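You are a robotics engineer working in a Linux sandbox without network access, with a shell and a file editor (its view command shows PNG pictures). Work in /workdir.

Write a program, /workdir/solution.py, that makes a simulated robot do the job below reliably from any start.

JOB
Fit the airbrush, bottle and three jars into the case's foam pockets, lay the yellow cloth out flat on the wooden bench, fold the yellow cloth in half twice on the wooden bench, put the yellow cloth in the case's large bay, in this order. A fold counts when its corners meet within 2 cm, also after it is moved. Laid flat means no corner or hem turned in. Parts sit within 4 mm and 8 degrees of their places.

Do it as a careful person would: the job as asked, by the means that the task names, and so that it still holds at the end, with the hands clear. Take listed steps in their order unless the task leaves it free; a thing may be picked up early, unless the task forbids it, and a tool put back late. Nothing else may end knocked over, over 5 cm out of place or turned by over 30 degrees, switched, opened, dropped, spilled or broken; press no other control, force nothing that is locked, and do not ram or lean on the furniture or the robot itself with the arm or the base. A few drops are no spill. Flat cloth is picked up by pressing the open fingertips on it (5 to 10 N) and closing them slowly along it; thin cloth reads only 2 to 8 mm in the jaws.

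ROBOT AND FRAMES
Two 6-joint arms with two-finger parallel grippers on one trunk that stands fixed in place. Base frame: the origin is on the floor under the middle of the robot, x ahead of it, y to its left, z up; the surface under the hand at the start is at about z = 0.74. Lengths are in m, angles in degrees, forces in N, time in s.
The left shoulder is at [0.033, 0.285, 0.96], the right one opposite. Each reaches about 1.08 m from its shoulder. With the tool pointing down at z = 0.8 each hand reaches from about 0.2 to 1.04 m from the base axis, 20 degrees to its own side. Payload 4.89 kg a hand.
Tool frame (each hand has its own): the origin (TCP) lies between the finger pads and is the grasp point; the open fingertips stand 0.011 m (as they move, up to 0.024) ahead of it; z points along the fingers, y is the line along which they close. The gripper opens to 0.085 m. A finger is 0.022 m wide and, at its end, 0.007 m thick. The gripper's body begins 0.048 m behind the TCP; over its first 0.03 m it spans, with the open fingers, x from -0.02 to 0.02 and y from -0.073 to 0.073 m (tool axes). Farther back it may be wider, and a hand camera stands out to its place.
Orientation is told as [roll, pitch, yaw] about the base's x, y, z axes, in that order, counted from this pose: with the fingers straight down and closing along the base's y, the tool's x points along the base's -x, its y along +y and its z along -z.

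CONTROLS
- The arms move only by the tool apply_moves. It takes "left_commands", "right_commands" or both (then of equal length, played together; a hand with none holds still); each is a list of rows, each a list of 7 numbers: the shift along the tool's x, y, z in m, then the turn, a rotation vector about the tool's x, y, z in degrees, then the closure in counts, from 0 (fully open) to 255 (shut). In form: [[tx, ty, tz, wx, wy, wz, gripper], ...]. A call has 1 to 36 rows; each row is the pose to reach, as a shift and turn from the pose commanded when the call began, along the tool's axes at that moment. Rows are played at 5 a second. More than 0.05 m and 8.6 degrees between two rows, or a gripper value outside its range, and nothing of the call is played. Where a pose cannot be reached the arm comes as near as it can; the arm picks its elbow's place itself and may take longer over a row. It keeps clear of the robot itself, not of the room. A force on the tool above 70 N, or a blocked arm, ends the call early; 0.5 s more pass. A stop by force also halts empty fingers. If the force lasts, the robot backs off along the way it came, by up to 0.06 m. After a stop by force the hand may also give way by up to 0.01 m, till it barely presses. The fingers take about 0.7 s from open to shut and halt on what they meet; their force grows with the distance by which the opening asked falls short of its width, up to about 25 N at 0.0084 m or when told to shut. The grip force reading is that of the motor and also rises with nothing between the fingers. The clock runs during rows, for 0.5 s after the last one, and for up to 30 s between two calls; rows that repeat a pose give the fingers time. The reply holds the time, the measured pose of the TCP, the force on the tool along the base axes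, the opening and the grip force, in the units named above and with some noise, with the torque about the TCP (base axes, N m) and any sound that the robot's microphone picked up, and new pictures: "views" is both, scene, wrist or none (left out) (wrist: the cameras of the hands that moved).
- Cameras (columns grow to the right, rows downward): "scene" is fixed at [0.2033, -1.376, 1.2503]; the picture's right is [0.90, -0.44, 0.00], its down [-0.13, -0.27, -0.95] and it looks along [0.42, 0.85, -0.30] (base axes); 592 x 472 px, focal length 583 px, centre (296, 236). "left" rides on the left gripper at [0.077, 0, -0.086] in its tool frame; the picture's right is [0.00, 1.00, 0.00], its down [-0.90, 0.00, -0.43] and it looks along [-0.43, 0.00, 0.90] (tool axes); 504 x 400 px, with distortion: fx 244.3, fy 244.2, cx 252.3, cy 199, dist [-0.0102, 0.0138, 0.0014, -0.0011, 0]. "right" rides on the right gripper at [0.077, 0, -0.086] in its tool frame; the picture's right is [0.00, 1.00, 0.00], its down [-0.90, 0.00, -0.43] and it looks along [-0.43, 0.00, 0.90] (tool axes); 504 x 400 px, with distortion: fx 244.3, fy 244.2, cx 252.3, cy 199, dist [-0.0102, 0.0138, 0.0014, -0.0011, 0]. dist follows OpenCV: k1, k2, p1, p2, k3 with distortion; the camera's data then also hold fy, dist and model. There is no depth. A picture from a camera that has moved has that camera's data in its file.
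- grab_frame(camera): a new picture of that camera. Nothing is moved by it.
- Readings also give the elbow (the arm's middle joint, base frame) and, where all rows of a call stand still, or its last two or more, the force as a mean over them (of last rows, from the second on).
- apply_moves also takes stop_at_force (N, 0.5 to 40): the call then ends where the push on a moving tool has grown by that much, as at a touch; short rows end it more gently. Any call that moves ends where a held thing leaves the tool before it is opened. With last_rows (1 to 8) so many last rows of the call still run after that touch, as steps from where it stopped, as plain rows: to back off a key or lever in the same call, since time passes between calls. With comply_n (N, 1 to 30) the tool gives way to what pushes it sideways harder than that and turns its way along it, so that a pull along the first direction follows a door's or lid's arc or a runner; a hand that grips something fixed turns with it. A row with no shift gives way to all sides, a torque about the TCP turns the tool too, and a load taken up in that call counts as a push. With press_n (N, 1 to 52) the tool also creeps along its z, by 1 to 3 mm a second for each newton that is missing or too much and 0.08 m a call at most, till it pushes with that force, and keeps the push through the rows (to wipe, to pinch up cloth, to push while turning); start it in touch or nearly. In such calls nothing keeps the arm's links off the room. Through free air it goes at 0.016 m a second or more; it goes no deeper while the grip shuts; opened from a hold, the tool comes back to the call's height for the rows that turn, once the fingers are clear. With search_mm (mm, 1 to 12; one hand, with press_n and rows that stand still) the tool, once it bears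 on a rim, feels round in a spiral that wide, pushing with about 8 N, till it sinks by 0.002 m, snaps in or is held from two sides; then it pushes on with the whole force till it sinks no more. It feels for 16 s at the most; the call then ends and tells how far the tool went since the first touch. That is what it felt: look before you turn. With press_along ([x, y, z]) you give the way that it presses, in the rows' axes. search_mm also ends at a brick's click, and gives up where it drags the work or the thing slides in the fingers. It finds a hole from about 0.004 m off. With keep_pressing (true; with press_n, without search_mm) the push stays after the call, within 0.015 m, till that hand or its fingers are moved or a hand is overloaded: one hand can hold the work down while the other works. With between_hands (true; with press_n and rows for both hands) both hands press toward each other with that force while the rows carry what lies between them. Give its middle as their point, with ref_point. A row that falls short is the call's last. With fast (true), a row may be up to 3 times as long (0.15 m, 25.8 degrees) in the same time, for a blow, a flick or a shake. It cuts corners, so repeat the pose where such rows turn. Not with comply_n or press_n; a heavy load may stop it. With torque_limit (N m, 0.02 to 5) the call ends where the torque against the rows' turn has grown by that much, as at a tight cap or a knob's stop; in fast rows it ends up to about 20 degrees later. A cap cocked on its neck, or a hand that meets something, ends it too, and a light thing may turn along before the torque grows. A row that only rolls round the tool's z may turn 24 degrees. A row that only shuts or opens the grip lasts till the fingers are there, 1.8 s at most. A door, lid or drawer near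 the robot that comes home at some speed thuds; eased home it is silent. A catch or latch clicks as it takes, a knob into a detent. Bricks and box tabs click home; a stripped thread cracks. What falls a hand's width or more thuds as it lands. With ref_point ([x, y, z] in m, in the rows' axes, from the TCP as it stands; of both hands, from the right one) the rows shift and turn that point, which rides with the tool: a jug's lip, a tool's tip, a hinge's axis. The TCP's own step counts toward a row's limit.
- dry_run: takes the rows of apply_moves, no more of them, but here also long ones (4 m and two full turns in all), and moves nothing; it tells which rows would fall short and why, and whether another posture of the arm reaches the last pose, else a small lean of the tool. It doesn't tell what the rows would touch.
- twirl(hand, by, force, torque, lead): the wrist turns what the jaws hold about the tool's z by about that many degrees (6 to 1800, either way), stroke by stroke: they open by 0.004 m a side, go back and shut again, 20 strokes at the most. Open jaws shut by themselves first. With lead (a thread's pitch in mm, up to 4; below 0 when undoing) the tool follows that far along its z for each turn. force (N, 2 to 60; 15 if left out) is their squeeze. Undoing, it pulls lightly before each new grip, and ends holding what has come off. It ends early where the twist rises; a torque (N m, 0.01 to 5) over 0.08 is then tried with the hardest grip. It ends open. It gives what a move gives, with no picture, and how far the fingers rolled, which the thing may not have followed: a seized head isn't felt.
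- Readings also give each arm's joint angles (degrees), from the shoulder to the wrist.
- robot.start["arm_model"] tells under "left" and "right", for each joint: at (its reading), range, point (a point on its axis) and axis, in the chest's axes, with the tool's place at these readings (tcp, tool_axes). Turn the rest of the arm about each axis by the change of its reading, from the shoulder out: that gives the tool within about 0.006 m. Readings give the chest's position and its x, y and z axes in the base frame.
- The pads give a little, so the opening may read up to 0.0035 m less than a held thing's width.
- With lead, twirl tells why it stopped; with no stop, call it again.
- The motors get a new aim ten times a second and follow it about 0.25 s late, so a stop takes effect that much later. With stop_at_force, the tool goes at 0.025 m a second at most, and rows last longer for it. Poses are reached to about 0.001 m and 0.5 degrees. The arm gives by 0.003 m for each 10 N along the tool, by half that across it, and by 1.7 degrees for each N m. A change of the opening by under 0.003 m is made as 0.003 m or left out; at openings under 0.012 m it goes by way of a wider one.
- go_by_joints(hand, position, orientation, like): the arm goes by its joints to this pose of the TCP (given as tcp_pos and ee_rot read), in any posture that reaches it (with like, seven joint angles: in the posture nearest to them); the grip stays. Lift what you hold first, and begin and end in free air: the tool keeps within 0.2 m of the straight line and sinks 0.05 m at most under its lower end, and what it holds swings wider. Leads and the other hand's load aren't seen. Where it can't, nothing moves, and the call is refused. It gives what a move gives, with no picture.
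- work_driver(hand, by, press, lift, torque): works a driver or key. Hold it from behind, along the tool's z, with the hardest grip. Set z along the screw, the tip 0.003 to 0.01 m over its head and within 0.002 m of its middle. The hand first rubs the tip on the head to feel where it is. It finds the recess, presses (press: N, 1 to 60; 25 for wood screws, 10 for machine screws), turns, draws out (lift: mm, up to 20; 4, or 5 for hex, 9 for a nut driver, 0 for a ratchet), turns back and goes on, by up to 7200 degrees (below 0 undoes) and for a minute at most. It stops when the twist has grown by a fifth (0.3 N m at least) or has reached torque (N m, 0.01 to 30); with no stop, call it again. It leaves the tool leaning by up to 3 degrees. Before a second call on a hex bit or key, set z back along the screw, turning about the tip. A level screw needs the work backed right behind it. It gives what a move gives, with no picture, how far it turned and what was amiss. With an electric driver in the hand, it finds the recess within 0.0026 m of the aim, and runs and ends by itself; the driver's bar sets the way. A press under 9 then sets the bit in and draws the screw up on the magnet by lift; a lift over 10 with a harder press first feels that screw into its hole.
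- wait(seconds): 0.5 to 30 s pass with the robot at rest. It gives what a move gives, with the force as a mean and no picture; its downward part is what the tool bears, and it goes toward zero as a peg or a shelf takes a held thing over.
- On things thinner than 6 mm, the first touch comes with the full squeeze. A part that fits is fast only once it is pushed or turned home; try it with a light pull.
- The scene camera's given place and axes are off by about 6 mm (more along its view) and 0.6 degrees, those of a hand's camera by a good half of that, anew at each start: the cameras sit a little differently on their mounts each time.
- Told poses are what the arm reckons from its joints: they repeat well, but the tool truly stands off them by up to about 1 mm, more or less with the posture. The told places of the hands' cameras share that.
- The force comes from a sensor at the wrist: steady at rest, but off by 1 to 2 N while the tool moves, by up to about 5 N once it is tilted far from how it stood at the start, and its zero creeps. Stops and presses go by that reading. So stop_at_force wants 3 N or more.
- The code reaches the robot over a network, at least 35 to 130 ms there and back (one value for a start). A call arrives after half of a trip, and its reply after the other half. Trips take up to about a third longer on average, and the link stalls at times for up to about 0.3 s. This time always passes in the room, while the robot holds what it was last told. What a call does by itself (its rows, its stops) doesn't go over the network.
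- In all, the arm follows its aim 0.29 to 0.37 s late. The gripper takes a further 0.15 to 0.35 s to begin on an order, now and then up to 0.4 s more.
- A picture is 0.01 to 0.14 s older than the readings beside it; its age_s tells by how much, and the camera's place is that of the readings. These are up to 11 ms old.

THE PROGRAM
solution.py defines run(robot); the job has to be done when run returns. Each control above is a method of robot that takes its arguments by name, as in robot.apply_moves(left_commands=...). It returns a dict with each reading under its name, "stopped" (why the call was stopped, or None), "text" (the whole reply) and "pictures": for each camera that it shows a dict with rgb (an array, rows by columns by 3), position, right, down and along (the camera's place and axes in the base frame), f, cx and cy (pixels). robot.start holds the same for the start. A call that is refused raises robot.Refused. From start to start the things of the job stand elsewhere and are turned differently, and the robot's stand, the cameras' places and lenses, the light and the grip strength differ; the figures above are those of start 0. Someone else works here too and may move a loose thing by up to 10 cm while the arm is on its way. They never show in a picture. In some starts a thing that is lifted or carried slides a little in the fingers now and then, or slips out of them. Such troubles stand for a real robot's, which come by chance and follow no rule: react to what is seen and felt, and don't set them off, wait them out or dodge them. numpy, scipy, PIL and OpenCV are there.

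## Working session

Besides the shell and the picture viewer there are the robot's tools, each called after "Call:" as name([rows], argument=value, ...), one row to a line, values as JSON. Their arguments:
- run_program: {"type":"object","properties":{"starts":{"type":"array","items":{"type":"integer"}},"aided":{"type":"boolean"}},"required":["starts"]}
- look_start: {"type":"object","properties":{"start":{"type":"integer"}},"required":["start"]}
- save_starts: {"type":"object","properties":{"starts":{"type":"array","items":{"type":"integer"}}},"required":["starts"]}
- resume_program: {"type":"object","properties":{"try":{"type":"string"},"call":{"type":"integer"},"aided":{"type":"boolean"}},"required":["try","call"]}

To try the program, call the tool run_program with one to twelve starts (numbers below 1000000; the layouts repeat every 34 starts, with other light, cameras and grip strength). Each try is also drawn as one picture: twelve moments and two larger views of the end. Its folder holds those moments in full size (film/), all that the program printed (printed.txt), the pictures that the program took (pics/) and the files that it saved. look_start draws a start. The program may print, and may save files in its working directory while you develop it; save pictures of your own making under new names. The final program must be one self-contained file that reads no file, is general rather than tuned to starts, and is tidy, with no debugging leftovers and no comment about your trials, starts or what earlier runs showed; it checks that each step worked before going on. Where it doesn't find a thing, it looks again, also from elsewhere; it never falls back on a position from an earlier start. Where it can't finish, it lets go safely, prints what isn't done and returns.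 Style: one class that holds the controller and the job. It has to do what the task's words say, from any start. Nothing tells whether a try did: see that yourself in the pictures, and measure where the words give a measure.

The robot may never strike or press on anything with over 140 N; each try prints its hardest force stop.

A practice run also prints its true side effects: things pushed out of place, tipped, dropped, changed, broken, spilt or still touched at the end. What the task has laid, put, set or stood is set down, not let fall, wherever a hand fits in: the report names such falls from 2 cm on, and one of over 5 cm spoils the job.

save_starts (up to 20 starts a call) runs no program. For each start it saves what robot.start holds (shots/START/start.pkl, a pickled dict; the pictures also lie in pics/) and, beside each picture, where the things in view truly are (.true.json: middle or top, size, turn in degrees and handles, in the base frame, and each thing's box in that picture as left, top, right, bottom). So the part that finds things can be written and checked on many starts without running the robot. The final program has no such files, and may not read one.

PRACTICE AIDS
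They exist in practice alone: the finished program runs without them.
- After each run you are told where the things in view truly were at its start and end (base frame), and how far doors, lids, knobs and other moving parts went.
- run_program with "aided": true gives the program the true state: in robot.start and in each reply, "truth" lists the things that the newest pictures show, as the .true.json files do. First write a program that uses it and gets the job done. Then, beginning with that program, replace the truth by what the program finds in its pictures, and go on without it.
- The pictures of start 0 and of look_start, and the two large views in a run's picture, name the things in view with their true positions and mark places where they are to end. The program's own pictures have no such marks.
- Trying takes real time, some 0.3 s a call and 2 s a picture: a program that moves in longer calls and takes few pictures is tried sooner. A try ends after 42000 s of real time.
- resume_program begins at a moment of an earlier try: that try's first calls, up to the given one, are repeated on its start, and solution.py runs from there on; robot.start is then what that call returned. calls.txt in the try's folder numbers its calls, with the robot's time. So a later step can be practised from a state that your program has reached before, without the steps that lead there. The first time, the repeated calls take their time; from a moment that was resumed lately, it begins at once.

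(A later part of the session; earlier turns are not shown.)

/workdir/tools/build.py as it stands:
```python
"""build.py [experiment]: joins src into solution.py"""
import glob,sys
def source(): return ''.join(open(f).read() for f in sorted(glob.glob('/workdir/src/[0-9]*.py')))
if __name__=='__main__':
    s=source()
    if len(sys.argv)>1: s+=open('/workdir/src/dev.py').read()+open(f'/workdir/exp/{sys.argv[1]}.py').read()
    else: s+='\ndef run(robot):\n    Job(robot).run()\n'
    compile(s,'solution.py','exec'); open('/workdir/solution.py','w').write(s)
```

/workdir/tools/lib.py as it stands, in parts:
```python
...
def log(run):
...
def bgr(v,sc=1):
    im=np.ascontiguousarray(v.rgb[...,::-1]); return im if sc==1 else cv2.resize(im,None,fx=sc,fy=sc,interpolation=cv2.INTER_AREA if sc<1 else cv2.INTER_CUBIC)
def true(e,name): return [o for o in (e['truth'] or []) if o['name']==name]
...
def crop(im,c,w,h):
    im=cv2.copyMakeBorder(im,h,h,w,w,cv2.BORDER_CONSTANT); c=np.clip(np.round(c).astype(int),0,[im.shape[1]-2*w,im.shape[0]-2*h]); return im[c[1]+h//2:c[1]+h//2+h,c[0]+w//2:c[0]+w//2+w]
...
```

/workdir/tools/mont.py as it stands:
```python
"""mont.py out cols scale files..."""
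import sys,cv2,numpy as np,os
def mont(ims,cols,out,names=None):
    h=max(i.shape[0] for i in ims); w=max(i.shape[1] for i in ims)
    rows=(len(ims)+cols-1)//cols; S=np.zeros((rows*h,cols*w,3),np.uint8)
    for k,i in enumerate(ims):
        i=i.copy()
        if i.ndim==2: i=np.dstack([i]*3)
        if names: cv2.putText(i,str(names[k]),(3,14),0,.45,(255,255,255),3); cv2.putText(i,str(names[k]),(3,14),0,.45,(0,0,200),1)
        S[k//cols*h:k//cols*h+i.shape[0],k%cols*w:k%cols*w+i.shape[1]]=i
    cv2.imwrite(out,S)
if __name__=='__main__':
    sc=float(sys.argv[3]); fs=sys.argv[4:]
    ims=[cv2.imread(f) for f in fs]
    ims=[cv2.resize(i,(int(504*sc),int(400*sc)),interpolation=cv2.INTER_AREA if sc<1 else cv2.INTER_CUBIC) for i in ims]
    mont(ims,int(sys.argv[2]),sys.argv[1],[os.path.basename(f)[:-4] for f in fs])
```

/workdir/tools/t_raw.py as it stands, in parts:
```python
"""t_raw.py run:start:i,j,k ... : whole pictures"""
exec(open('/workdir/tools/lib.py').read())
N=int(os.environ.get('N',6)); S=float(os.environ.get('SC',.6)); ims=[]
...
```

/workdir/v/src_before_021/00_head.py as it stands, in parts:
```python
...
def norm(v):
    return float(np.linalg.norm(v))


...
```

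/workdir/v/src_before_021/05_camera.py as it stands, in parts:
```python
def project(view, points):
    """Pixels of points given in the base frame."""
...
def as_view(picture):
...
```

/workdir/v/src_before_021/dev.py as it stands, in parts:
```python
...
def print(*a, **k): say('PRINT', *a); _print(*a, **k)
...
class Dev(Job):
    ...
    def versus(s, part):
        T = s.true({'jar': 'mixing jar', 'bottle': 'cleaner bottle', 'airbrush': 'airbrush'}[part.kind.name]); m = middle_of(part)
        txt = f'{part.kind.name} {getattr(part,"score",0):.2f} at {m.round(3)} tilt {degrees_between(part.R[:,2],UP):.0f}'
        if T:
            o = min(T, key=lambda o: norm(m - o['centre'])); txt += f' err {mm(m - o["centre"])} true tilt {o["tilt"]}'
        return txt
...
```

View /workdir/v/a.png

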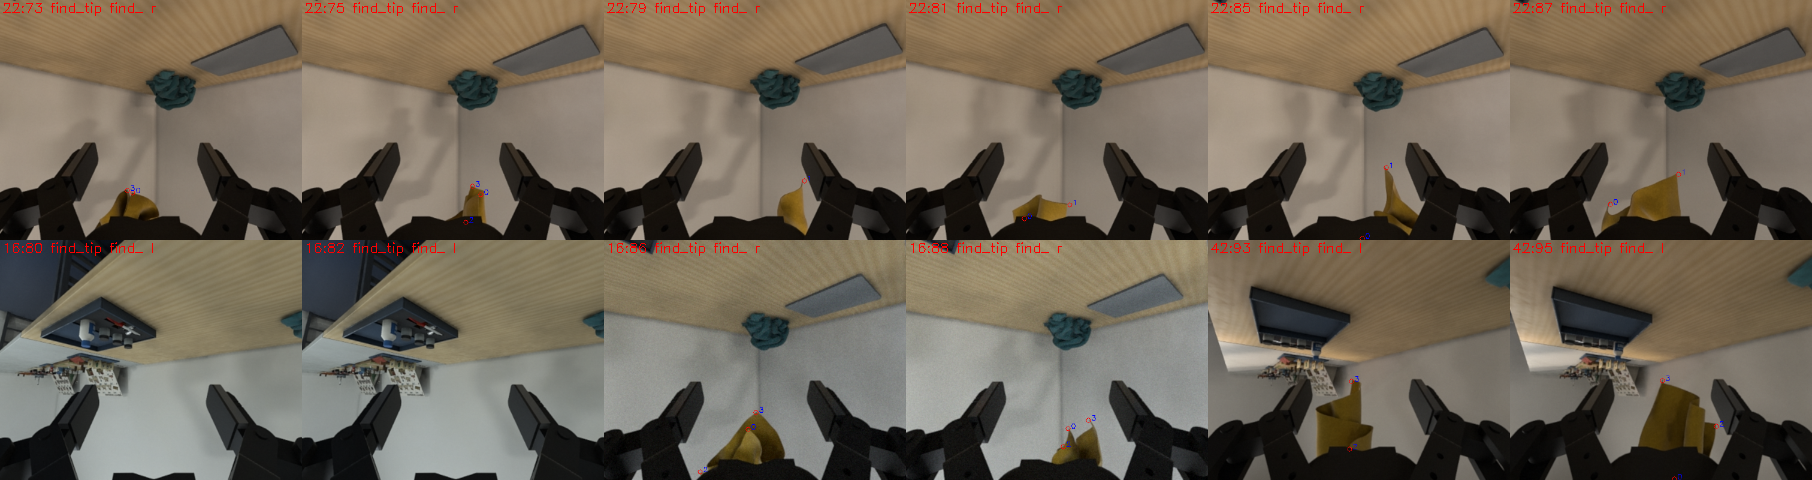

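```bash
cd /workdir; grep -H "out of reach" runs/014_*/dev.txt runs/013_*/dev.txt | sed -E 's/runs\/([0-9]+)_start([0-9]+)\/dev.txt: +/\1:\2 /; s/w=[0-9.]+ F=\[[^]]*\]//g; s/hand out of reach, approached as far as the arm can//' | awk '{k=$1 $4 $5 $6; if(!(k in s)){s[k]=1; print}}' | cut -c1-290 | grep -v "^014:42" | head -30; grep -E "^(TAKE|TOOK|LOWER|SITS|EMPTY|PRINT|SEARCH|INSPECT)" runs/014_start18/dev.txt | cut -c1-210 | tail -32
```

```text
014:18 [582 996/4534] l [0.7656, 0.3058, 0.8723] [7.0, 0.2, 90.2]  | r [0.8057, 0.0718, 0.8454] [6.8, -1.0, 90.0]  move rise lee -1.000  right : row 5 (row 5: joint 3 at its end (1 is at the shoulder); short by 0.026 m and 0.0 degrees)
014:18 [583 998/4537] l [0.7652, 0.3059, 0.8843] [7.0, 0.2, 90.2]  | r [0.8037, 0.0705, 0.8657] [6.3, -0.9, 90.0]  move rise lee -1.000  right : row 2 (row 2: joint 3 at its end (1 is at the shoulder); short by 0.011 m and 0.0 degrees)
014:20 [386 735/2972] l [0.8424, 0.226, 0.8854] [6.9, -0.4, 90.2]  | r [0.8738, -0.0744, 0.8713] [6.7, -0.1, 89.7]  move rise lee -1.000  right : row 6 (row 6: joint 3 at its end (1 is at the shoulder); short by 0.014 m and 0.0 degrees)
014:21 [482 867/5374] l [0.4201, 0.4196, 1.0203] [-0.2, 0.1, -45.0]  | r [0.8369, 0.0136, 0.8879] [5.1, -0.1, 83.6]  move hurry lee -1.000  right : row 8 (row 8: joint 3 at its end (1 is at the shoulder); short by 0.005 m and 1.0 degrees)
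014:47 [466 874/3947] l [0.8335, 0.2833, 0.8475] [6.7, 0.1, 90.3]  | r [0.8387, 0.0167, 0.8288] [6.8, -0.2, 89.9]  move rise lee -1.000  right : row 4 (row 4: joint 3 at its end (1 is at the shoulder); short by 0.017 m and 0.0 degrees)
014:47 [467 875/3950] l [0.8331, 0.2835, 0.8676] [6.7, 0.1, 90.3]  | r [0.8364, 0.0155, 0.8489] [6.6, -0.3, 89.9]  move rise lee -1.000  right : row 2 (row 2: joint 3 at its end (1 is at the shoulder); short by 0.01 m and 0.0 degrees)
014:47 [514 951/4687] r [0.5371, 0.0698, 1.2617] [0.0, 0.0, 48.1]  | l [0.443, 0.2006, 0.948] [0.7, -55.9, -48.2]  move take_tip lee 0.007  left : row 2 (row 2: the arm would meet the robot's body; short by 0.029 m and 6.0 degrees)
014:47 [651 1261/6687] l [0.8499, 0.2978, 0.8473] [6.9, -0.2, 90.2]  | r [0.8474, 0.0024, 0.8208] [6.5, 0.2, 89.8]  move rise lee -1.000  right : row 4 (row 4: joint 3 at its end (1 is at the shoulder); short by 0.026 m and 0.0 degrees)
014:47 [652 1262/6690] l [0.8496, 0.2977, 0.8674] [6.9, -0.2, 90.2]  | r [0.8464, 0.0013, 0.8431] [6.4, -0.3, 89.8]  move rise lee -1.000  right : row 2 (row 2: joint 3 at its end (1 is at the shoulder); short by 0.011 m and 0.0 degrees)
013:1 [438 767/2782] r [0.5051, 0.0896, 1.2652] [0.1, 0.1, 61.4]  | l [0.3954, 0.2271, 0.9688] [-0.1, -51.5, -51.7]  move take_tip lee 0.024  left : row 1 (row 1: the arm would meet the robot's body; short by 0.016 m and 1.0 degrees)
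013:1 [440 770/2796] l [0.3967, 0.2263, 0.9675] [-0.1, -51.5, -51.7]  move go lee 0.027  left : row 1 (row 1: the arm would meet the robot's body; short by 0.01 m and 0.0 degrees)
013:1 [443 774/2818] l [0.3979, 0.2266, 0.9667] [-0.3, -51.7, -51.6]  move go lee 0.027  left : row 1 (row 1: the arm would meet the robot's body; short by 0.015 m and 0.0 degrees)
013:1 [446 780/2860] r [0.5052, 0.0899, 1.2604] [0.1, 0.2, -171.6]  | l [0.3962, 0.2339, 0.9678] [-0.2, -51.7, -51.2]  move find_tip lee 0.026  left : row 17 (row 17: the arm would meet the robot's body; short by 0.005 m and 0.0 degrees)
013:1 [482 826/3177] r [0.5045, 0.0902, 1.2638] [-0.3, 0.0, 55.1]  | l [0.3973, 0.2283, 0.9663] [-0.1, -52.3, -52.2]  move take_tip lee 0.024  left : row 1 (row 1: the arm would meet the robot's body; short by 0.011 m and 2.0 degrees)
013:1 [484 828/3189] l [0.3973, 0.2283, 0.9663] [-0.1, -52.3, -52.2]  move go lee 0.025  left : row 1 (row 1: the arm would meet the robot's body; short by 0.012 m and 1.0 degrees)
013:1 [490 839/3254] r [0.5049, 0.09, 1.2603] [-0.3, 0.2, -167.3]  | l [0.3963, 0.2308, 0.9679] [-0.2, -52.2, -51.2]  move find_tip lee 0.026  left : row 19 (row 19: the arm would meet the robot's body; short by 0.004 m and 0.0 degrees)
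013:1 [504 854/3358] r [0.5049, 0.0904, 1.2618] [0.0, 0.0, 55.3]  | l [0.3963, 0.2308, 0.9679] [-0.2, -52.2, -51.2]  move take_tip lee 0.017  left : row 1 (row 1: the arm would meet the robot's body; short by 0.009 m and 1.0 degrees)
013:1 [506 857/3370] l [0.3963, 0.2308, 0.9679] [-0.2, -52.2, -51.2]  move go lee 0.024  left : row 1 (row 1: the arm would meet the robot's body; short by 0.011 m and 1.0 degrees)
013:11 [275 503/1954] r [0.4799, 0.0497, 1.2732] [0.1, 0.0, 58.4]  | l [0.3842, 0.1958, 0.9674] [0.2, -52.0, -56.7]  move take_tip lee 0.024  left : row 1 (row 1: the arm would meet the robot's body; short by 0.013 m and 3.0 degrees)
013:11 [371 684/3922] r [0.4803, 0.0501, 1.2671] [0.1, 0.1, 60.2]  | l [0.3838, 0.1953, 0.9678] [0.5, -52.1, -56.7]  move take_tip lee -1.000  left : row 1 (row 1: the arm would meet the robot's body; short by 0.005 m and 4.0 degrees)
013:11 [373 687/3946] l [0.3838, 0.1952, 0.9678] [0.5, -52.1, -56.7]  move go lee 0.022  left : row 1 (row 1: the arm would meet the robot's body; short by 0.008 m and 3.0 degrees)
013:11 [376 692/3996] l [0.3836, 0.194, 0.9676] [0.5, -52.1, -56.7]  move go lee 0.024  left : row 1 (row 1: the arm would meet the robot's body; short by 0.012 m and 0.0 degrees)
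013:11 [393 715/4259] r [0.4803, 0.0504, 1.2667] [0.0, -0.1, 57.6]  | l [0.3908, 0.194, 0.9625] [-0.5, -52.4, -55.9]  move take_tip lee 0.024  left : row 1 (row 1: the arm would meet the robot's body; short by 0.007 m and 1.0 degrees)
013:11 [464 859/5568] r [0.4796, 0.0502, 1.2695] [0.1, 0.0, 58.5]  | l [0.3827, 0.1947, 0.9679] [-0.1, -51.9, -56.1]  move take_tip lee 0.009  left : row 1 (row 1: the arm would meet the robot's body; short by 0.016 m and 2.0 degrees)
013:11 [466 862/5590] l [0.3827, 0.1947, 0.9679] [-0.1, -51.9, -56.1]  move go lee 0.024  left : row 1 (row 1: the arm would meet the robot's body; short by 0.011 m and 1.0 degrees)
013:15 [318 571/1616] r [0.6743, 0.009, 0.8158] [0.1, -44.8, 179.9]  move let_go lee -1.000  right : row 7 (row 7: joint 3 at its end (1 is at the shoulder); short by 0.004 m and 0.0 degrees)
013:15 [319 573/1620] r [0.673, 0.0084, 0.8392] [-0.2, -44.5, 180.0]  move rise lee -1.000  right : row 2 (row 2: joint 3 at its end (1 is at the shoulder); short by 0.012 m and 0.0 degrees)
013:15 [487 911/3294] r [0.5408, 0.05, 1.2594] [0.1, -0.1, 105.7]  | l [0.44, 0.1747, 0.8931] [-0.3, -58.6, -50.3]  move find_tip lee -0.002  left : row 5 (row 5: the arm would meet the robot's body; short by 0.009 m and 2.0 degrees)
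013:4 [339 634/2214] r [0.5444, 0.0705, 1.2596] [-0.2, -0.1, -169.8]  | l [0.4071, 0.1746, 0.9693] [1.0, -51.4, -37.2]  move find_tip lee 0.025  left : row 16 (row 16: the arm would meet the robot's body; short by 0.004 m and 1.0 degrees)
013:4 [397 729/3395] r [0.5451, 0.0701, 1.2611] [0.2, 0.1, 58.7]  | l [0.405, 0.1722, 0.9697] [0.6, -51.4, -36.7]  move take_tip lee 0.030  left : row 1 (row 1: the arm would meet the robot's body; short by 0.004 m and 1.0 degrees)
TAKE jar 0.77 at [0.691 0.506 0.771] tilt 0 err [ 0.9 -1.8  0. ] true tilt 0 left slant 0 gap 0.039
TOOK 0.0318
PRINT trying again: the jar was lost on the way
EMPTY 3
EMPTY 4
SEARCH 0 ['jar 0.89 at [0.593 0.564 0.771] tilt 0 err [ 1.4 -0.1  0. ] true tilt 0']
INSPECT [0.593 0.564 0.771] ['jar 0.81 at [0.593 0.564 0.771] tilt 0 err [ 1.1 -0.2  0. ] true tilt 0']
TAKE jar 0.81 at [0.593 0.564 0.771] tilt 0 err [ 1.1 -0.2  0. ] true tilt 0 left slant 0 gap 0.044
PRINT trying again: the jar has moved
EMPTY 3
EMPTY 4
SEARCH 1 ['jar 0.93 at [0.631 0.522 0.771] tilt 0 err [ 1.5 -0.5  0. ] true tilt 0']
INSPECT [0.631 0.522 0.771] ['jar 0.81 at [0.631 0.522 0.771] tilt 0 err [ 0.9 -0.4  0. ] true tilt 0']
TAKE jar 0.81 at [0.631 0.522 0.771] tilt 0 err [ 0.9 -0.4  0. ] true tilt 0 left slant 0 gap 0.071
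TOOK 0.0315
LOWER -1.5 [0.1 0.3 0.6]
SITS 3 None
EMPTY 4
SEARCH 0 []
EMPTY 4
SEARCH 1 []
EMPTY 4
SEARCH 2 []
EMPTY 4
SEARCH 3 []
EMPTY 4
SEARCH 4 []
PRINT pack failed not every part is in its pocket
PRINT packed 765 2433
TOOKTIP True [np.float64(5.9), np.float64(1.8)]
TOOKTIP True [np.float64(2.1), np.float64(1.8)]
PRINT ERR SystemError('real time is up')
```

```bash
cd /workdir; sed -n 1,45p src/50_pack.py; sed -n 60,330p src/50_pack.py
```

```text
    # ------------------------------------------------------------------ packing the parts

    def place_of(self, index):
        """A part as it would sit in one of the pockets."""
        kind, place = PLACES[index]
        p, R = placed(self.case, (place, np.eye(3)))
        return Record(kind=kind, p=p, R=R)

    def packed_parts(self):
        return [self.place_of(index) for index in self.packed]

    def stands_empty(self, index, views):
        """Whether a pocket's orange floor shows."""
        place = self.place_of(index)
        floor = at_height(place.p, self.top + POCKET_FLOOR) + (np.linspace(-0.05, 0.05, 21)[:, None] * place.R[:, 0] if index == 0 else 0.007 * RING)
        shares = [sample(tinted(view, "orange") * view.seen, project(view, floor)).mean() for view in views]
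        return max(shares) > 0.35

    def sits(self, part, index):
        """Whether a part is where one of the pockets would hold it."""
        place, axis = self.place_of(index), 0 if part.kind is AIRBRUSH else 2
        off = middle_of(part) - middle_of(place)
        return (part.kind is place.kind and norm(off[:2]) < 0.0045 and -0.008 < off[2] < 0.006
                and degrees_between(part.R[:, axis], place.R[:, axis]) < 7)

    def misfit(self, index, views):
        """The part that lies on a pocket without sitting in it; or None."""
        place = self.place_of(index)
        if place.kind is AIRBRUSH:
            starts = [(place.p + 0.007 * UP, place.R @ turn(toward(way), 9)) for way in range(0, 360, 90)]
            fits = [refine_part(AIRBRUSH, views, *start) for start in [(place.p, place.R)] + starts]
            part = max(fits, key=lambda fit: fit.score + 0.04 * (fit is fits[0]))
            if part.score > 0.55:
                return None if self.sits(part, index) else self.grounded(part, views)
        near = lambda p: outside(part_box(place), p) < 0.04
        return next((part for part in self.loose_parts(views, near) if outside(part_box(part), place.p) < 0.015), None)

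    def loose_parts(self, views, wanted):
        """The parts that the views show outside the pockets."""
        on_bench = lambda p: self.bench.near < p[0] < self.bench.far and self.bench.right < p[1] < self.bench.left + 0.02
        found = distinct([part for kind in KINDS for part in find_parts(kind, views, self.top, lambda p: on_bench(p) and wanted(p))])
        doubtful = lambda part: part.score < 0.7 and any(outside(part_box(other), middle_of(part)) < 0.008 for other in self.packed_parts())
        return [self.grounded(part, views) for part in found
                if not doubtful(part) and not any(self.sits(part, index) for index in range(len(PLACES)))]

            R = turn(UP, heading(R[:, 2])) @ turn([0, 1, 0], 90) if lying(part) else turn(UP, heading(R[:, 0]))
            p = middle_of(part) - over * UP - (kind is not AIRBRUSH) * kind.length / 2 * R[:, 2]
        return Record(kind=kind, p=p, R=R, score=part.score, views=views, steady=steady and self.ground(feet, -0.004).min() == ground)

    def search_parts(self, round_number):
        """Looks for the loose parts all over the bench; later rounds also look from nearer by and into the case."""
        views = self.survey()
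        if self.case is None:
            raise Trouble("the case isn't to be seen")
        self.packed = {index for index in range(len(PLACES)) if not self.stands_empty(index, views)}
        if round_number:
            shift = 0.04 * (round_number % 3 - 1)
            views = self.sweep([(x + shift, left, left - 0.5) for x, left in itertools.product((0.36, 0.5, 0.64, 0.78), (0.5, 0.25))], 0.22)
        self.parts = self.loose_parts(views, lambda p: round_number > 0 or outside(self.boxes["case"], p) > 0)

    def inspect(self, point):
        """Looks closely at a place and notes the parts round it; gives those."""
        top = max([box.top for box in map(part_box, self.parts) if outside(box, point) < 0.02], default=self.top)
        views = self.close_up(point, max(top + 0.065, self.top + 0.13))
        found = self.loose_parts(views, lambda p: norm((p - point)[:2]) < 0.13)
        self.parts = distinct(found + [part for part in self.parts if norm((middle_of(part) - point)[:2]) > 0.05])
        return [part for part in found if any(part is kept for kept in self.parts)]

    def obstacles(self, but):
        """Boxes for all that fingers must keep off, but for one part."""
        parts = [part for part in self.parts if part is not but] + self.packed_parts()
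        at_home = but.kind is AIRBRUSH and norm((but.p - self.place_of(0).p)[:2]) < 0.008
        return ([box for name, box in self.boxes.items() if name == "board"] + [part_box(part) for part in parts],
                [] if at_home else case_boxes(self.case))

    def hand_room(self, hand, pose, opening, boxes):
        """Clearance of an arm and its fingers; height over a thing counts fourfold."""
        gap = min(self.room(hand, *pose), self.apart(self.others_parked({hand: pose})))
        points = pose[0] + finger_points(opening) @ pose[1].T
        return min(gap, 4 * (points[:, 2].min() - self.top),
                   *(np.maximum(outside(box, points), 4 * (points[:, 2] - box.top)).min() for box in boxes))

    def bare(self, points):
        """How far points are from anything but bare wood."""
        return sample(self.bench.bare, ((np.asarray(points) - self.bench.grid[0, 0])[..., 1::-1]) / MAP_STEP)

    def grips_on(self, part):
        """Ways to take a part, the best first: the hand, its pose, the part's pose with it, and the fingers' slant to the part."""
        kind, axis = part.kind, part.R[:, 2]
        if kind is AIRBRUSH:
            choices = [(part.R, 0, behind, flip, 0) for behind in (0.0048, 0.0025) for flip in (0, 180)]
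        elif lying(part):
            R = turn(UP, heading(axis)) @ turn([0, 1, 0], degrees_between(axis, UP))
            choices = [(R @ turn(UP, roll), slant, kind.radius * share, flip, min(abs(slant - 45), 25) + 2 * abs(roll))
                       for slant, share, flip, roll in itertools.product((45, 35, 55, 65, 90, 110), (0.5, 0.2), (0, 180), (0, 18, -18))]
            choices += [(R @ turn(UP, roll), 90, 0.003, flip, 80) for roll in (0, 15, -15, 30, -30) for flip in (90, -90) if kind is JAR]
        else:
            R = turn(np.cross(UP, axis), degrees_between(axis, UP)) if axis[2] < 0.99 else np.eye(3)
            choices = [(R @ turn(UP, yaw), 0, 0.0, 0, 0) for yaw in range(0, 360, 15)]
            choices += [(R @ turn(UP, yaw), 25, 0.002, flip, 60) for yaw in range(0, 360, 30) for flip in (0, 180)]
        boxes, found = sum(self.obstacles(part), []), []
        for hand, (R, slant, behind, flip, cost) in itertools.product(HANDS, choices):
            axes = R @ turn([0, 1, 0], -slant) @ tool(yaw=flip)
            width, place = (kind.length, kind.length / 2 * UP) if flip % 180 else (2 * kind.radius, kind.grip_at)
            grip = backed((part.p + part.R @ place, axes), finger_reach(width) - behind)
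            if self.room(hand, *grip) < -0.004:
                continue
            gap = min(self.hand_room(hand, backed(grip, back), width + 0.016, boxes) for back in (0, 0.035, 0.07))
            if gap > -0.004:
                roll = abs(self.posture(hand, *grip).joints[5])
                merit = min(gap, 0.009) + 0.6 * behind - 1e-4 * cost - 1e-5 * roll
                found.append((merit, Record(hand=hand, pose=grip, held=relative(grip, (part.p, R)), slant=slant, gap=gap, width=width)))
        found = [grip for _, grip in sorted(found, key=lambda entry: -entry[0])]
        return [grip for grip in found if grip.gap > 0.003] or found

    @staticmethod
    def tool_for(held, pose):
        """The tool's pose that puts what it holds at a pose."""
        R = pose[1] @ held[1].T
        return pose[0] - R @ held[0], R

    def carry_way(self, kind, start, end):
        """Waypoints that carry a part just clear of what lies between two poses."""
        line = np.linspace(start[0], end[0], 20)
        boxes = [*self.boxes.values(), *([self.heap] if self.heap else []), *map(part_box, self.parts + self.packed_parts())]
        tops = [box.top for box in boxes if outside(box, line).min() < max(0.07, 0.7 * kind.length) and outside(box, start[0]) > -0.1]
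        height = max(max(tops, default=self.top) + 0.015 + kind.hang, start[0][2] + 0.025, end[0][2] + 0.04)
        return [(at_height(p, height), R) for p, R in (start, end)]

    def can_carry(self, kind, hand, start, end):
        way = [start] + self.carry_way(kind, start, end)
        legs = self.between(hand, way[1], way[2])[0]
        rows = {hand: [legs(t) for t in np.linspace(0, 1, 12)], OTHER[hand]: [self.park(OTHER[hand])] * 12}
        return self.leeway(rows) > 0.004

    def pocket_for(self, part, grips):
        """A grip and an empty pocket that the part can go to straight away, with its turn there; or None."""
        kind = part.kind
        if lying(part) or not part.steady:
            return None
        yaws = (0,) if kind is AIRBRUSH else (0, 180, 20, -20, 160, -160)
        for grip, index, yaw in itertools.product(grips, range(len(PLACES)), yaws):
            if PLACES[index][0] is kind and index not in self.packed and not grip.slant:
                place = self.place_of(index)
                end = self.tool_for(grip.held, (place.p, place.R @ turn(UP, yaw)))
                if (self.hand_room(grip.hand, end, grip.width + 0.012, self.obstacles(part)[0]) > 0.004
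                        and self.room(grip.hand, *lifted(end, 0.12), margin=6.0) > 0.01 and self.can_carry(kind, grip.hand, grip.pose, end)):
                    return grip, index, yaw
        return None

    def spot_for(self, part, grips):
        """A grip, and the part's pose on bare wood that both hands reach: standing if it can be stood. Or None."""
        kind, grid = part.kind, self.bench_grid(0.02)
        grid = grid[self.within_reach("left", grid, 0.36, 0.86) & self.within_reach("right", grid, 0.36, 0.86)]
        boxes = sum(self.obstacles(part), [])
        for grip in [grip for grip in grips if grip.slant < 90][:5] + [grip for grip in grips if grip.slant >= 90][:5]:
            goals = []
            for yaw in range(0, 360, 30):
                R = turn(UP, yaw) @ turn([0, 1, 0], 90 * (grip.slant >= 90))
                height = kind.radius if kind is AIRBRUSH or grip.slant >= 90 else 0.0
                ends = np.array([-0.065, 0, 0.065])[:, None] * R[:, 0] if kind is AIRBRUSH else np.array([0, kind.length])[:, None] * R[:, 2]
                under = grid[:, None] + np.vstack([ends, -0.06 * (R @ grip.held[1].T)[:, 2]])
                gap = np.min([self.bare(under) + 0.02 * (np.arange(len(ends) + 1) == len(ends))] + [outside(box, under) for box in boxes], axis=(0, 2))
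                merit = np.minimum(gap, 0.075) - 0.03 * np.linalg.norm(grid[:, :2] - [0.55, 0], axis=1) - 0.02 * R[0, 2]
                goals += [(merit[k], (grid[k] + height * UP, R)) for k in np.argsort(-merit)[:24:2] if gap[k] > kind.radius + 0.012]
            for _, goal in sorted(goals, key=lambda entry: -entry[0])[:80]:
                end = self.tool_for(grip.held, goal)
                if (min(self.hand_room(grip.hand, backed(end, back), grip.width + 0.016, boxes) for back in (0, 0.05)) > 0.008
                        and self.can_carry(kind, grip.hand, grip.pose, end)):
                    return grip, goal
        return None

    def take(self, part, grip):
        """Closes the jaws on a part, if it is still where it was."""
        kind, hand, self.held_width = part.kind, grip.hand, grip.width
        self.come({hand: backed(grip.pose, 0.07)}, grip.width + 0.016 + np.clip(2 * grip.gap - 0.012, 0, 0.008))
        view = add_marks(self.look(hand))
        seen = refine_part(kind, part.views + [view], part.p, part.R)
        if part_scores(kind, [view], seen.p[None], seen.R)[0] < 0.3:
            raise Trouble(f"the {kind.name} has moved")
        p = grip.pose[0] + (middle_of(seen) - middle_of(part)) * [1, 1, 0]
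        if not self.go(hand, p, speed=0.025, stop_at_force=6) and norm(self.pose(hand)[0] - p) > 0.004:
            self.move({hand: [backed(self.pose(hand), 0.06)]}, speed=0.06)
            raise Trouble(f"the fingers met something on the way to the {kind.name}")
        self.jaws([hand], 0.0, rows=3)
        self.jaws([hand], 0.0)
        if not self.holds(hand):
            self.let_go(hand)
            raise Trouble(f"the jaws missed the {kind.name}")

    def holds(self, hand):
        return -0.007 < self.opening(hand) - self.held_width < 0.004

    def let_go(self, hand):
        self.jaws([hand], max(self.opening(hand), self.held_width) + 0.013, rows=3)
        self.rest()
        self.move({hand: [backed(self.pose(hand), 0.065)]}, speed=0.08)

    def bring(self, hand, kind, end):
        """Carries a held part till the tool is over a pose, and looks."""
        if not self.move({hand: self.carry_way(kind, self.pose(hand), end)}, speed=0.15, turn_speed=36) or not self.holds(hand):
            raise Trouble(f"the {kind.name} was lost on the way")
        return self.look(hand)

    def lower(self, hand, end):
        """Lowers the tool toward a pose, feeling its way over the last stretch; gives how far short it stopped."""
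        if self.move({hand: [(at_height(end[0], self.pose(hand)[0][2]), end[1]), lifted(end, 0.022)]}, speed=0.06, turn_speed=20):
            self.move({hand: [lifted(end, -0.006)]}, speed=0.01, stop_at_force=5)
        return self.pose(hand)[0][2] - end[0][2]

    def set_down(self, part, grip, goal):
        """Sets a held part down on bare wood; False where something is in the way there."""
        end = self.tool_for(grip.held, goal)
        view = self.bring(grip.hand, part.kind, end)
        held = Record(kind=part.kind, p=goal[0] + self.pose(grip.hand)[0] - end[0], R=goal[1])
        hide(view, [body + way for body in part_bodies(held) for way in (0.008 * RING[::6] - 0.005 * UP)])
        pixels = project(view, at_height(goal[0], self.top) + (part.kind.radius + 0.008) * RING)
        seen = sample(view.seen, pixels) > 0.99
        if (sample(tinted(view, "wood") ** 0.3, pixels)[seen] < 0.3).sum() > 4:
            return False
        if self.lower(grip.hand, end) > 0.015:
            return False
        self.let_go(grip.hand)
        self.parts.append(Record(kind=part.kind, p=goal[0], R=goal[1], score=1.0))
        return True

    def fit_in(self, part, grip, index, yaw):
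        """Puts a held part into a pocket; False where it doesn't go in."""
        hand, kind = grip.hand, part.kind
        end = lambda: self.tool_for(grip.held, (self.place_of(index).p, self.case[1] @ turn(UP, yaw)))
        for _ in range(2):
            view = self.bring(hand, kind, end())
            p, R = placed(self.pose(hand), grip.held)
            if not self.check_case([view], [Record(kind=kind, p=p, R=R)]):
                return False
            short = self.lower(hand, end())
            if 0.003 < short < 0.02 and self.holds(hand):
                self.play({hand: [self.pose(hand)] * 3}, press_n=8, search_mm=4)
            if self.pose(hand)[0][2] - end()[0][2] < 0.005 or not self.holds(hand):
                self.let_go(hand)
                return True
        return False

    def check_pockets(self, indices):
        """Looks whether some pockets hold their parts as they should, and takes out a part that sits badly."""
        places = [self.place_of(index) for index in indices]
        views = [add_marks(view) for view in self.close_up(np.mean([place.p for place in places], axis=0), self.top + CLEAR_HEIGHT)]
        if not self.check_case(views):
            raise Trouble("the case has moved")
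        self.packed -= {index for index in indices if self.stands_empty(index, views)}
        for index in self.packed & set(indices):
            part = self.misfit(index, views)
            if part:
                self.packed.discard(index)
                self.advance(part)
                return False
        return self.packed.issuperset(indices)

    def advance(self, part):
        """Takes a part one step on: into its pocket, or else to where it is better to be had. False if it is hemmed in."""
        grips = self.grips_on(part)
        plan = self.pocket_for(part, grips) or self.spot_for(part, grips)
        if not plan:
            return False
        grip, into_pocket = plan[0], len(plan) == 3
        self.take(part, grip)
        self.parts = [other for other in self.parts if other is not part]
        origin = self.pose(grip.hand)
        if not (self.fit_in if into_pocket else self.set_down)(part, *plan):
            self.bring(grip.hand, part.kind, origin)
            self.lower(grip.hand, origin)
            self.let_go(grip.hand)
            raise Trouble(f"the {part.kind.name} couldn't be put where it was to go")
        if into_pocket:
            self.packed.add(plan[1])
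            self.check_pockets([plan[1]])
        return True

    def pack(self):
        """Fits all parts into their pockets."""
        searches, put_off, stale = 0, [], True
        for _ in range(PACK_STEPS):
            missing = [kind for index, (kind, _) in enumerate(PLACES) if index not in self.packed]
            due = [part for kind in missing for part in sorted(self.parts, key=lambda part: -part.score) if part.kind is kind]
            try:
                if stale or (missing and not due):
                    if searches > 4:
                        break
                    searches, stale = searches + 1, False
                    self.search_parts(searches - 1)
                elif not missing:
                    if self.check_pockets(range(len(PLACES))):
                        return
                else:
                    part = min(due, key=lambda part: sum(norm(middle_of(part) - p) < 0.03 for p in put_off) - (part.score == 1))
                    put_off.append(middle_of(part))
                    found = [new for new in self.inspect(put_off[-1]) if new.kind is part.kind and norm((middle_of(new) - put_off[-1])[:2]) < 0.05]
                    if found and self.advance(found[0]):
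                        searches, put_off = 0, []
                    stale = not found and part.score > 0.6
            except Trouble as trouble:
                print("trying again:", trouble)
                self.put_down()
                stale = True
        raise Trouble("not every part is in its pocket")
```

```bash
cd /workdir; cat > /tmp/q.py <<'EOF'
exec(open('/workdir/tools/lib.py').read())
L=log('014_start18'); last=None; ims=[]
for i,e in enumerate(L):
    J=[(tuple(np.round(o['centre'],3)),o['tilt']) for o in true(e,'mixing jar')]
    odd=[j for j in J if abs(j[0][0]-.602)<.05 and abs(j[0][1]+.065)<.03]
    if odd and odd!=last: print(i,e['tag'],e['cam'],e['call'],odd); last=odd
    if odd and e['cam']!='scene':
        v=as_view(e['pic']); c=project(v,np.array(odd[0][0])); d=norm(v.origin-np.array(odd[0][0]))
        if 40<c[0]<460 and 40<c[1]<360 and len(ims)<12:
            im=cv2.resize(crop(bgr(v),c,110,110),(300,300),interpolation=cv2.INTER_CUBIC); cv2.putText(im,f'{i} {e["tag"][:12]} d{d:.2f}',(2,12),0,.45,(0,0,255),1); ims.append(im)
ims+=[np.zeros_like(ims[0])]*(-len(ims)%6)
cv2.imwrite('/workdir/v/a.png',np.vstack([np.hstack(ims[k:k+6]) for k in range(0,len(ims),6)]))
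EOF
rm -f v/a.png; python3 /tmp/q.py; grep -B8 -A3 "jar was lost" runs/014_start18/dev.txt | cut -c1-260; sed -n 1,222p src/09_parts.py | grep -n "^def \|^[A-Z]"
```

```text
32 sweep survey left 135 [((np.float64(0.61), np.float64(-0.076), np.float64(0.78)), 90)]
67 close_up check_pockets right 242 [((np.float64(0.602), np.float64(-0.065), np.float64(0.78)), 90)]
   [124 226/681] l [0.6913, 0.5063, 0.8908] [-0.1, -0.1, 15.1] w=0.056 F=[-0.2, 0.8, 0.4] | r [0.4, -0.5603, 1.0203] [0.3, -0.2, 19.8] w=0.0851 F=[-0.3, 0.1, -0.3] move hurry lee 0.053 
   [125 227/685] l [0.6909, 0.5062, 0.8606] [-0.2, -0.1, 15.0] w=0.056 F=[-0.4, 0.3, 0.1] move come lee 0.078 
  look 31 left take take call 127
   [128 233/697] l [0.6901, 0.5077, 0.7909] [-0.2, -0.1, 15.0] w=0.056 F=[-0.5, 0.0, -0.1] move go lee 0.039 
   [129 235/706] l [0.6903, 0.5077, 0.791] [0.2, 0.2, 15.0] w=0.0318 F=[-0.1, 0.1, 0.0] jaws take lee 0.039 
   [130 236/709] l [0.6903, 0.5078, 0.791] [0.2, 0.2, 15.0] w=0.0318 F=[-0.2, 0.3, -0.2] jaws take lee 0.039 
TOOK 0.0318
   [131 243/730] l [0.641, -0.1015, 0.8789] [0.1, 0.0, -171.6] w=0.0 F=[-0.2, 0.0, 0.1] move bring lee 0.049 stopped in row 31 (left hand): the held thing left the tool; the comma
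PRINT trying again: the jar was lost on the way
   [132 244/734] l [0.641, -0.1014, 0.8902] [0.2, 0.0, -171.6] w=0.0 F=[0.3, 0.0, -0.1] move rise lee 0.148 
   [133 248/742] l [0.3999, 0.3597, 1.0707] [-0.2, -0.1, -0.1] w=0.0851 F=[-0.1, 0.1, -0.1] | r [0.4003, -0.1597, 1.0698] [-0.2, -0.2, 0.2] w=0.0851 F=[-0.5, -0.3, 0.4] move hurry lee 0.157 
  look 32 left sweep survey call 135
1:def solid(origin, axis, *profile):
9:JAR = Record(name="jar", mark="dark", mark_at=np.array([0, 0, 0.042]), mark_size=0.024, radius=0.016, length=0.046,
13:BOTTLE = Record(name="bottle", mark="blue", mark_at=np.array([0, 0, 0.078]), mark_size=0.02, radius=0.0195, length=0.084,
17:AIRBRUSH = Record(name="airbrush", mark="red", mark_at=np.array([0.042, 0, 0]), mark_size=0.03, radius=0.007, length=0.15,
24:KINDS = (AIRBRUSH, BOTTLE, JAR)
25:PLACES = [(AIRBRUSH, np.array([-0.005, -0.1296, POCKET_FLOOR + AIRBRUSH.radius]))] + [
27:RING = np.array([toward(a) for a in range(0, 360, 15)])
30:def part_outline(kind, eye):
66:def add_marks(view):
79:def pick(image, pixels):
86:def part_scores(kind, views, places, R):
104:def right_colours(kind, views, p, R):
123:def mark_spots(kind, view, top):
136:def resting_turns(kind):
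144:def refine_part(kind, views, p, R, spread=(0.004, 0.004, 0.004, 2.0)):
164:def middle_of(part):
168:def lying(part):
172:def part_box(part):
181:def part_bodies(part):
187:def find_parts(kind, views, top, wanted):
214:def distinct(parts):
```

View /workdir/v/a.png

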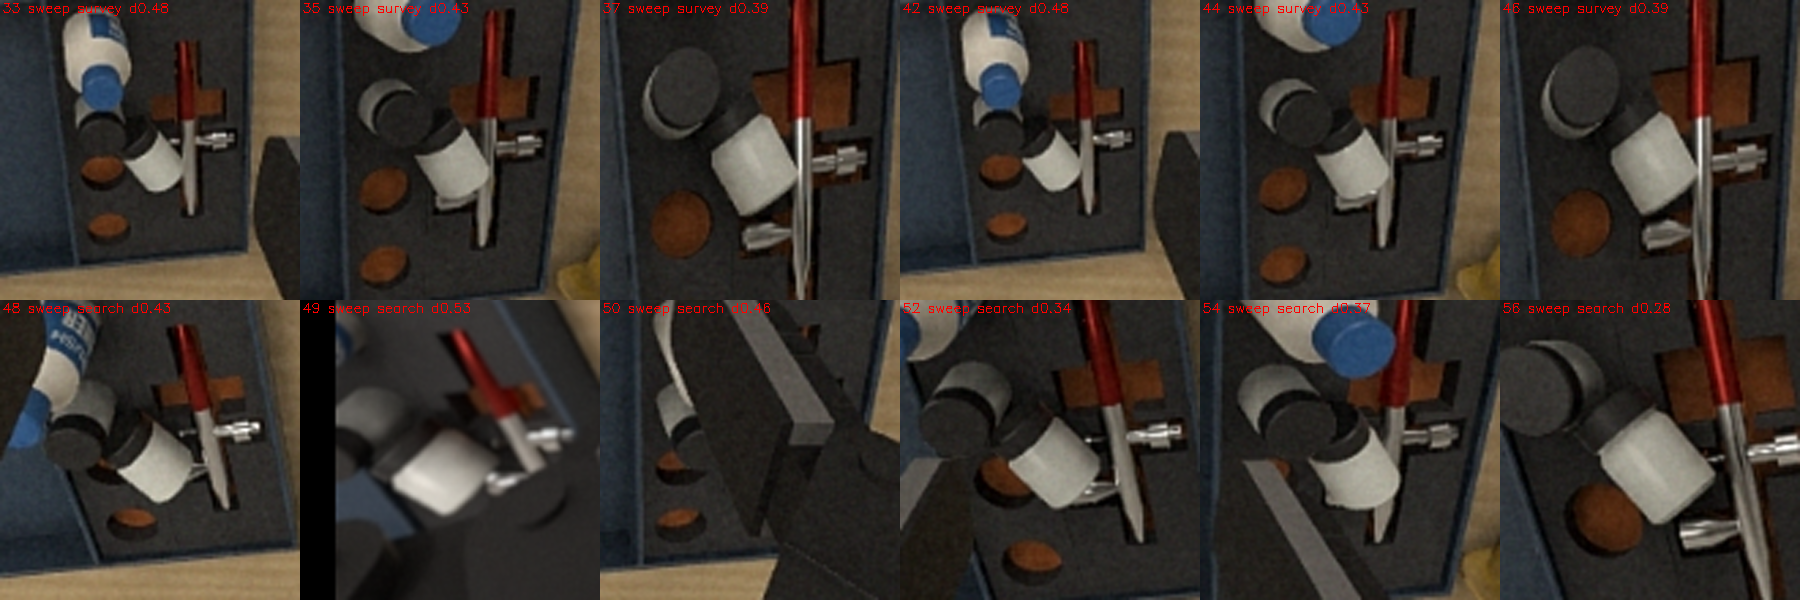

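```bash
cd /workdir; sed -n 9,28p src/09_parts.py; sed -n 62,222p src/09_parts.py
```

```text
JAR = Record(name="jar", mark="dark", mark_at=np.array([0, 0, 0.042]), mark_size=0.024, radius=0.016, length=0.046,
             grip_at=np.array([0, 0, 0.02]), hang=0.048, solids=[
    solid((0, 0, 0), UP, (0, 0, "white"), (0, 13.5, "white"), (3, 16, "white"), (33, 16, "white"), (36, 15.3, "dark"),
          (45.2, 15.3, "dark"), (46, 14.5, "dark"), (46, 0, None))])
BOTTLE = Record(name="bottle", mark="blue", mark_at=np.array([0, 0, 0.078]), mark_size=0.02, radius=0.0195, length=0.084,
                grip_at=np.array([0, 0, 0.036]), hang=0.062, solids=[
    solid((0, 0, 0), UP, (0, 0, "white"), (0, 16.5, "white"), (3, 19.5, "label"), (55, 19.5, "white"), (68.5, 11, "blue"),
          (83.2, 11, "blue"), (84, 10.2, "blue"), (84, 0, None))])
AIRBRUSH = Record(name="airbrush", mark="red", mark_at=np.array([0.042, 0, 0]), mark_size=0.03, radius=0.007, length=0.15,
                  grip_at=np.array([0.022, 0, 0]), hang=0.032, solids=[
    solid((0, 0, 0), (1, 0, 0), (-75, 0, "chrome"), (-75, 2, "chrome"), (-52, 6.2, "chrome"), (14.5, 6.2, "red"), (35, 5.9, "red"),
          (57, 4.6, "red"), (74, 2.6, "red"), (75, 0, None)),
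    solid((-37.3, 0, 0), (0, 1, 0), (6, 3.3, "chrome"), (21, 7.2, "chrome"), (33, 7.2, "chrome"), (33, 0, None)),
    solid((-7.3, 0, 0), (0, -1, 0), (6, 4.8, "chrome"), (16, 4.8, "chrome"), (16, 7, "chrome"), (25.5, 7, "chrome"),
          (25.5, 3.7, "chrome"), (32, 3.7, "chrome"), (32, 0, None))])
KINDS = (AIRBRUSH, BOTTLE, JAR)
PLACES = [(AIRBRUSH, np.array([-0.005, -0.1296, POCKET_FLOOR + AIRBRUSH.radius]))] + [
    (JAR if k else BOTTLE, np.array([x, y, POCKET_FLOOR])) for k, (x, y, _) in enumerate(ROUND_POCKETS)]
RING = np.array([toward(a) for a in range(0, 360, 15)])

        clear &= ~(np.hypot(x, y) < np.interp(z, *body.profile.T, left=0, right=0) - 0.0015).any(axis=0)
    return {colour: (points[clear & (colours == colour)], ways[clear & (colours == colour)]) for colour in np.unique(colours[clear])}


def add_marks(view):
    """Gives a view, for each of the parts' colours, an image that is high on it, and one that tells where it may be."""
    if not hasattr(view, "marks"):
        red, green, blue = (cv2.GaussianBlur(view.rgb.astype(np.float32), (0, 0), 0.6) / view.exposure).transpose(2, 0, 1)
        grey = tinted(view, "grey") ** 0.3
        pale = 0.7 * green + 1.3 * (view.blue - view.red)
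        marks = {"dark": (-1.5 * green, cv2.dilate(grey * (view.light < 0.62), disc(2))), "white": (blue, grey * (view.light > 0.45)),
                 "chrome": (pale, grey), "label": (pale, (view.blue - view.red > 0.15) * 1.0),
                 "blue": (1.3 * (blue - red), tinted(view, "blue") ** 0.3), "red": (1.5 * (red - green), tinted(view, "red") ** 0.3)}
        view.marks = {name: (np.where(view.seen, level, np.nan), likely) for name, (level, likely) in marks.items()}
    return view


def pick(image, pixels):
    """The image's values at the nearest pixels; NaN outside it."""
    column, row = np.moveaxis(np.rint(pixels).astype(int), -1, 0)
    inside = (row >= 0) & (row < image.shape[0]) & (column >= 0) & (column < image.shape[1])
    return np.where(inside, image[row * inside, column * inside], np.nan)


def part_scores(kind, views, places, R):
    """How well the views show a part, turned as given, at each of several places; 1 at best."""
    sums, counts = {}, {}
    for view in views:
        middle = places.mean(axis=0)
        wide = max(1.5, 0.002 * view.fx / norm(view.origin - middle))
        for colour, (points, ways) in part_outline(kind, R.T @ (view.origin - middle)).items():
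            level, likely = view.marks[colour]
            across = wide * edge_normals(view, middle + points @ R.T, ways @ R.T)[1]
            pixels = project(view, places[:, None] + points @ R.T)
            step = pick(level, pixels + across) - pick(level, pixels - across)
            good = np.clip((np.abs(step) if colour == "chrome" else step) / 0.2, -0.5, 1) * pick(likely, pixels + across)
            length = np.linalg.norm(np.cross(ways @ R.T, unit(view.origin - middle)), axis=1) ** 2
            sums[colour] = sums.get(colour, 0) + np.nansum(good * length, axis=1)
            counts[colour] = counts.get(colour, 0) + np.isfinite(good) @ length
    return (sum(sums.values()) / (sum(counts.values()) + 6) + sums.get(kind.mark, 0) / (counts.get(kind.mark, 0) + 3)) / 2


def right_colours(kind, views, p, R):
    """How well a part's upper faces show their colours in the views, from 0 to 1."""
    tests = {"dark": lambda view: (tinted(view, "grey") > 0.2) & (view.light < 0.62),
             "white": lambda view: (tinted(view, "grey") > 0.05) & (view.light > 0.8),
             "blue": lambda view: tinted(view, "blue") > 0.05, "red": lambda view: view.red > 0.3}
    found = {}
    for body in kind.solids:
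        for (h, r), (up, out), colour in zip(body.profile, np.diff(body.profile, axis=0), body.colours):
            normals = (up * RING - out * UP) @ (R @ body.axes).T / np.hypot(up, out)
            if colour in tests and np.hypot(up, out) > 0.006:
                for view, share in itertools.product(views, (0.35, 0.5, 0.65)):
                    points = p + (body.origin + ((r + share * out) * RING + (h + share * up) * UP) @ body.axes.T) @ R.T
                    pixels = project(view, points[(normals[:, 2] > 0.6) & (normals @ unit(view.origin - p) > 0.6)])
                    pixels = pixels[pick(view.seen, pixels) == 1]
                    colours = Record(**{name: pick(getattr(view, name), pixels) for name in ("red", "blue", "light")})
                    found.setdefault(colour, []).extend(tests[colour](colours))
    return float(np.clip(min([2.5 * np.mean(hits) - 0.6 for hits in found.values() if hits], default=1), 0, 1))


def mark_spots(kind, view, top):
    """Pixels at which a view shows a patch like the part's lid, cap or handle, the most telling first."""
    if kind is JAR:
        image = tinted(view, "grey") ** 0.5 * np.clip((0.62 - view.light) / 0.25, 0, 1)
    else:
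        image = tinted(view, kind.mark)
    size = 0.3 * kind.mark_size * view.fx / (view.origin[2] - top)
    image = (image * view.seen).astype(np.float32)
    blobs = cv2.GaussianBlur(image, (0, 0), 0.7 * size) - cv2.GaussianBlur(image, (0, 0), 2.2 * size)
    peaks = np.argwhere((blobs > 0.08) & (blobs == ndimage.maximum_filter(blobs, int(4 * size) | 1)))
    return peaks[np.argsort(-blobs[tuple(peaks.T)])][:, ::-1].astype(float)


def resting_turns(kind):
    """The ways in which a part may rest, each with the height of its origin over what it rests on."""
    if kind is AIRBRUSH:
        return [(turn(UP, yaw) @ turn([1, 0, 0], roll), kind.radius) for yaw in range(0, 360, 6) for roll in (0, 180)]
    lying = [(turn(UP, yaw) @ turn([0, 1, 0], 90), kind.radius) for yaw in range(0, 360, 10)]
    return lying + [(np.eye(3), 0.0)]


def refine_part(kind, views, p, R, spread=(0.004, 0.004, 0.004, 2.0)):
    """Fits a part's pose to the edges in the views."""
    centre = kind.mark_at / 2
    for reaches in ((4, 2), (2, 2)):
        outlines = [(view, part_outline(kind, R.T @ (view.origin - p))) for view in views]
        middle, axes = p + R @ centre, R

        def pose(x):
            turned = Rotation.from_rotvec(x[3:], degrees=True).as_matrix() @ axes
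            return middle + x[:3] - turned @ centre, turned

        def model(x):
            q, S = pose(x)
            return [(view, view.marks[colour][0], q + points @ S.T, ways @ S.T)
                    for view, outline in outlines for colour, (points, ways) in outline.items()]

        p, R = pose(fit_edges(model, np.zeros(6), [*spread, spread[3], 6.0], reaches, faint=0.05).numbers)
    return Record(kind=kind, p=p, R=R, score=float(part_scores(kind, views, p[None], R)[0]) * right_colours(kind, views, p, R))


def middle_of(part):
    return part.p + part.R[:, 2] * (0 if part.kind is AIRBRUSH else part.kind.length / 2)


def lying(part):
    return part.kind is not AIRBRUSH and part.R[2, 2] < 0.7


def part_box(part):
    kind, middle = part.kind, middle_of(part)
    if kind is AIRBRUSH:
        return box_at(middle, heading(part.R[:, 0]), (kind.length, 0.066), middle[2] + kind.radius, 0.02)
    if lying(part):
        return box_at(middle, heading(part.R[:, 2]), (kind.length, 2 * kind.radius), middle[2] + kind.radius, 0.005)
    return box_at(middle, 0, (2 * kind.radius,) * 2, middle[2] + kind.length / 2, kind.radius)


def part_bodies(part):
    """A part as convex bodies, a little larger than it is."""
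    return [part.p + (body.origin + np.vstack([(r + 0.002) * RING + h * UP for h, r in body.profile]) @ body.axes.T) @ part.R.T
            for body in part.kind.solids]


def find_parts(kind, views, top, wanted):
    """All parts of a kind that the views show at places that are wanted, the surest first."""
    views = [add_marks(view) for view in views]
    around = np.stack(np.mgrid[-3:4, -3:4, 0:1], axis=-1).reshape(-1, 3) * (0.003 if kind is AIRBRUSH else 0.002)
    parts = []
    for view in views:
        spots = [px for px in mark_spots(kind, view, top) if wanted(on_plane(view, px, top + 0.03))][:8]
        for pixel in spots:
            if any(norm(project(view, part.p + part.R @ kind.mark_at) - pixel) < 6 and part.score > 0.6 for part in parts):
                continue
            guesses = []
            for R, height in resting_turns(kind):
                mark = on_plane(view, pixel, top + 0.004 + height + (R @ kind.mark_at)[2])
                scores = part_scores(kind, [view], mark - R @ kind.mark_at + around, R)
                guesses.append((scores.max(), mark + around[scores.argmax()], R))
            best = None
            for _, mark, R in sorted(guesses, key=lambda guess: -guess[0])[:3] + guesses[-1:]:
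                line = (view.origin - mark) / (view.origin[2] - mark[2])
                places = (mark - R @ kind.mark_at + np.arange(-0.004, 0.046, 0.003)[:, None, None] * line + around[::2] / 2).reshape(-1, 3)
                scores = part_scores(kind, views, places, R) - 0.5 * (places[:, 2] - places[:, 2].min())
                if best is None or scores.max() > best[0]:
                    best = (scores.max(), places[scores.argmax()], R)
            if best[0] > 0.25:
                parts.append(refine_part(kind, views, *best[1:]))
    return distinct(parts)


def distinct(parts):
    """The parts that are sure enough and not in the place of a surer one, the surest first."""
    kept = []
    for part in sorted(parts, key=lambda part: -part.score):
        if part.score > 0.5 and all(outside(part_box(other), middle_of(part)) > 0.008 for other in kept):
            kept.append(part)
    return kept
```

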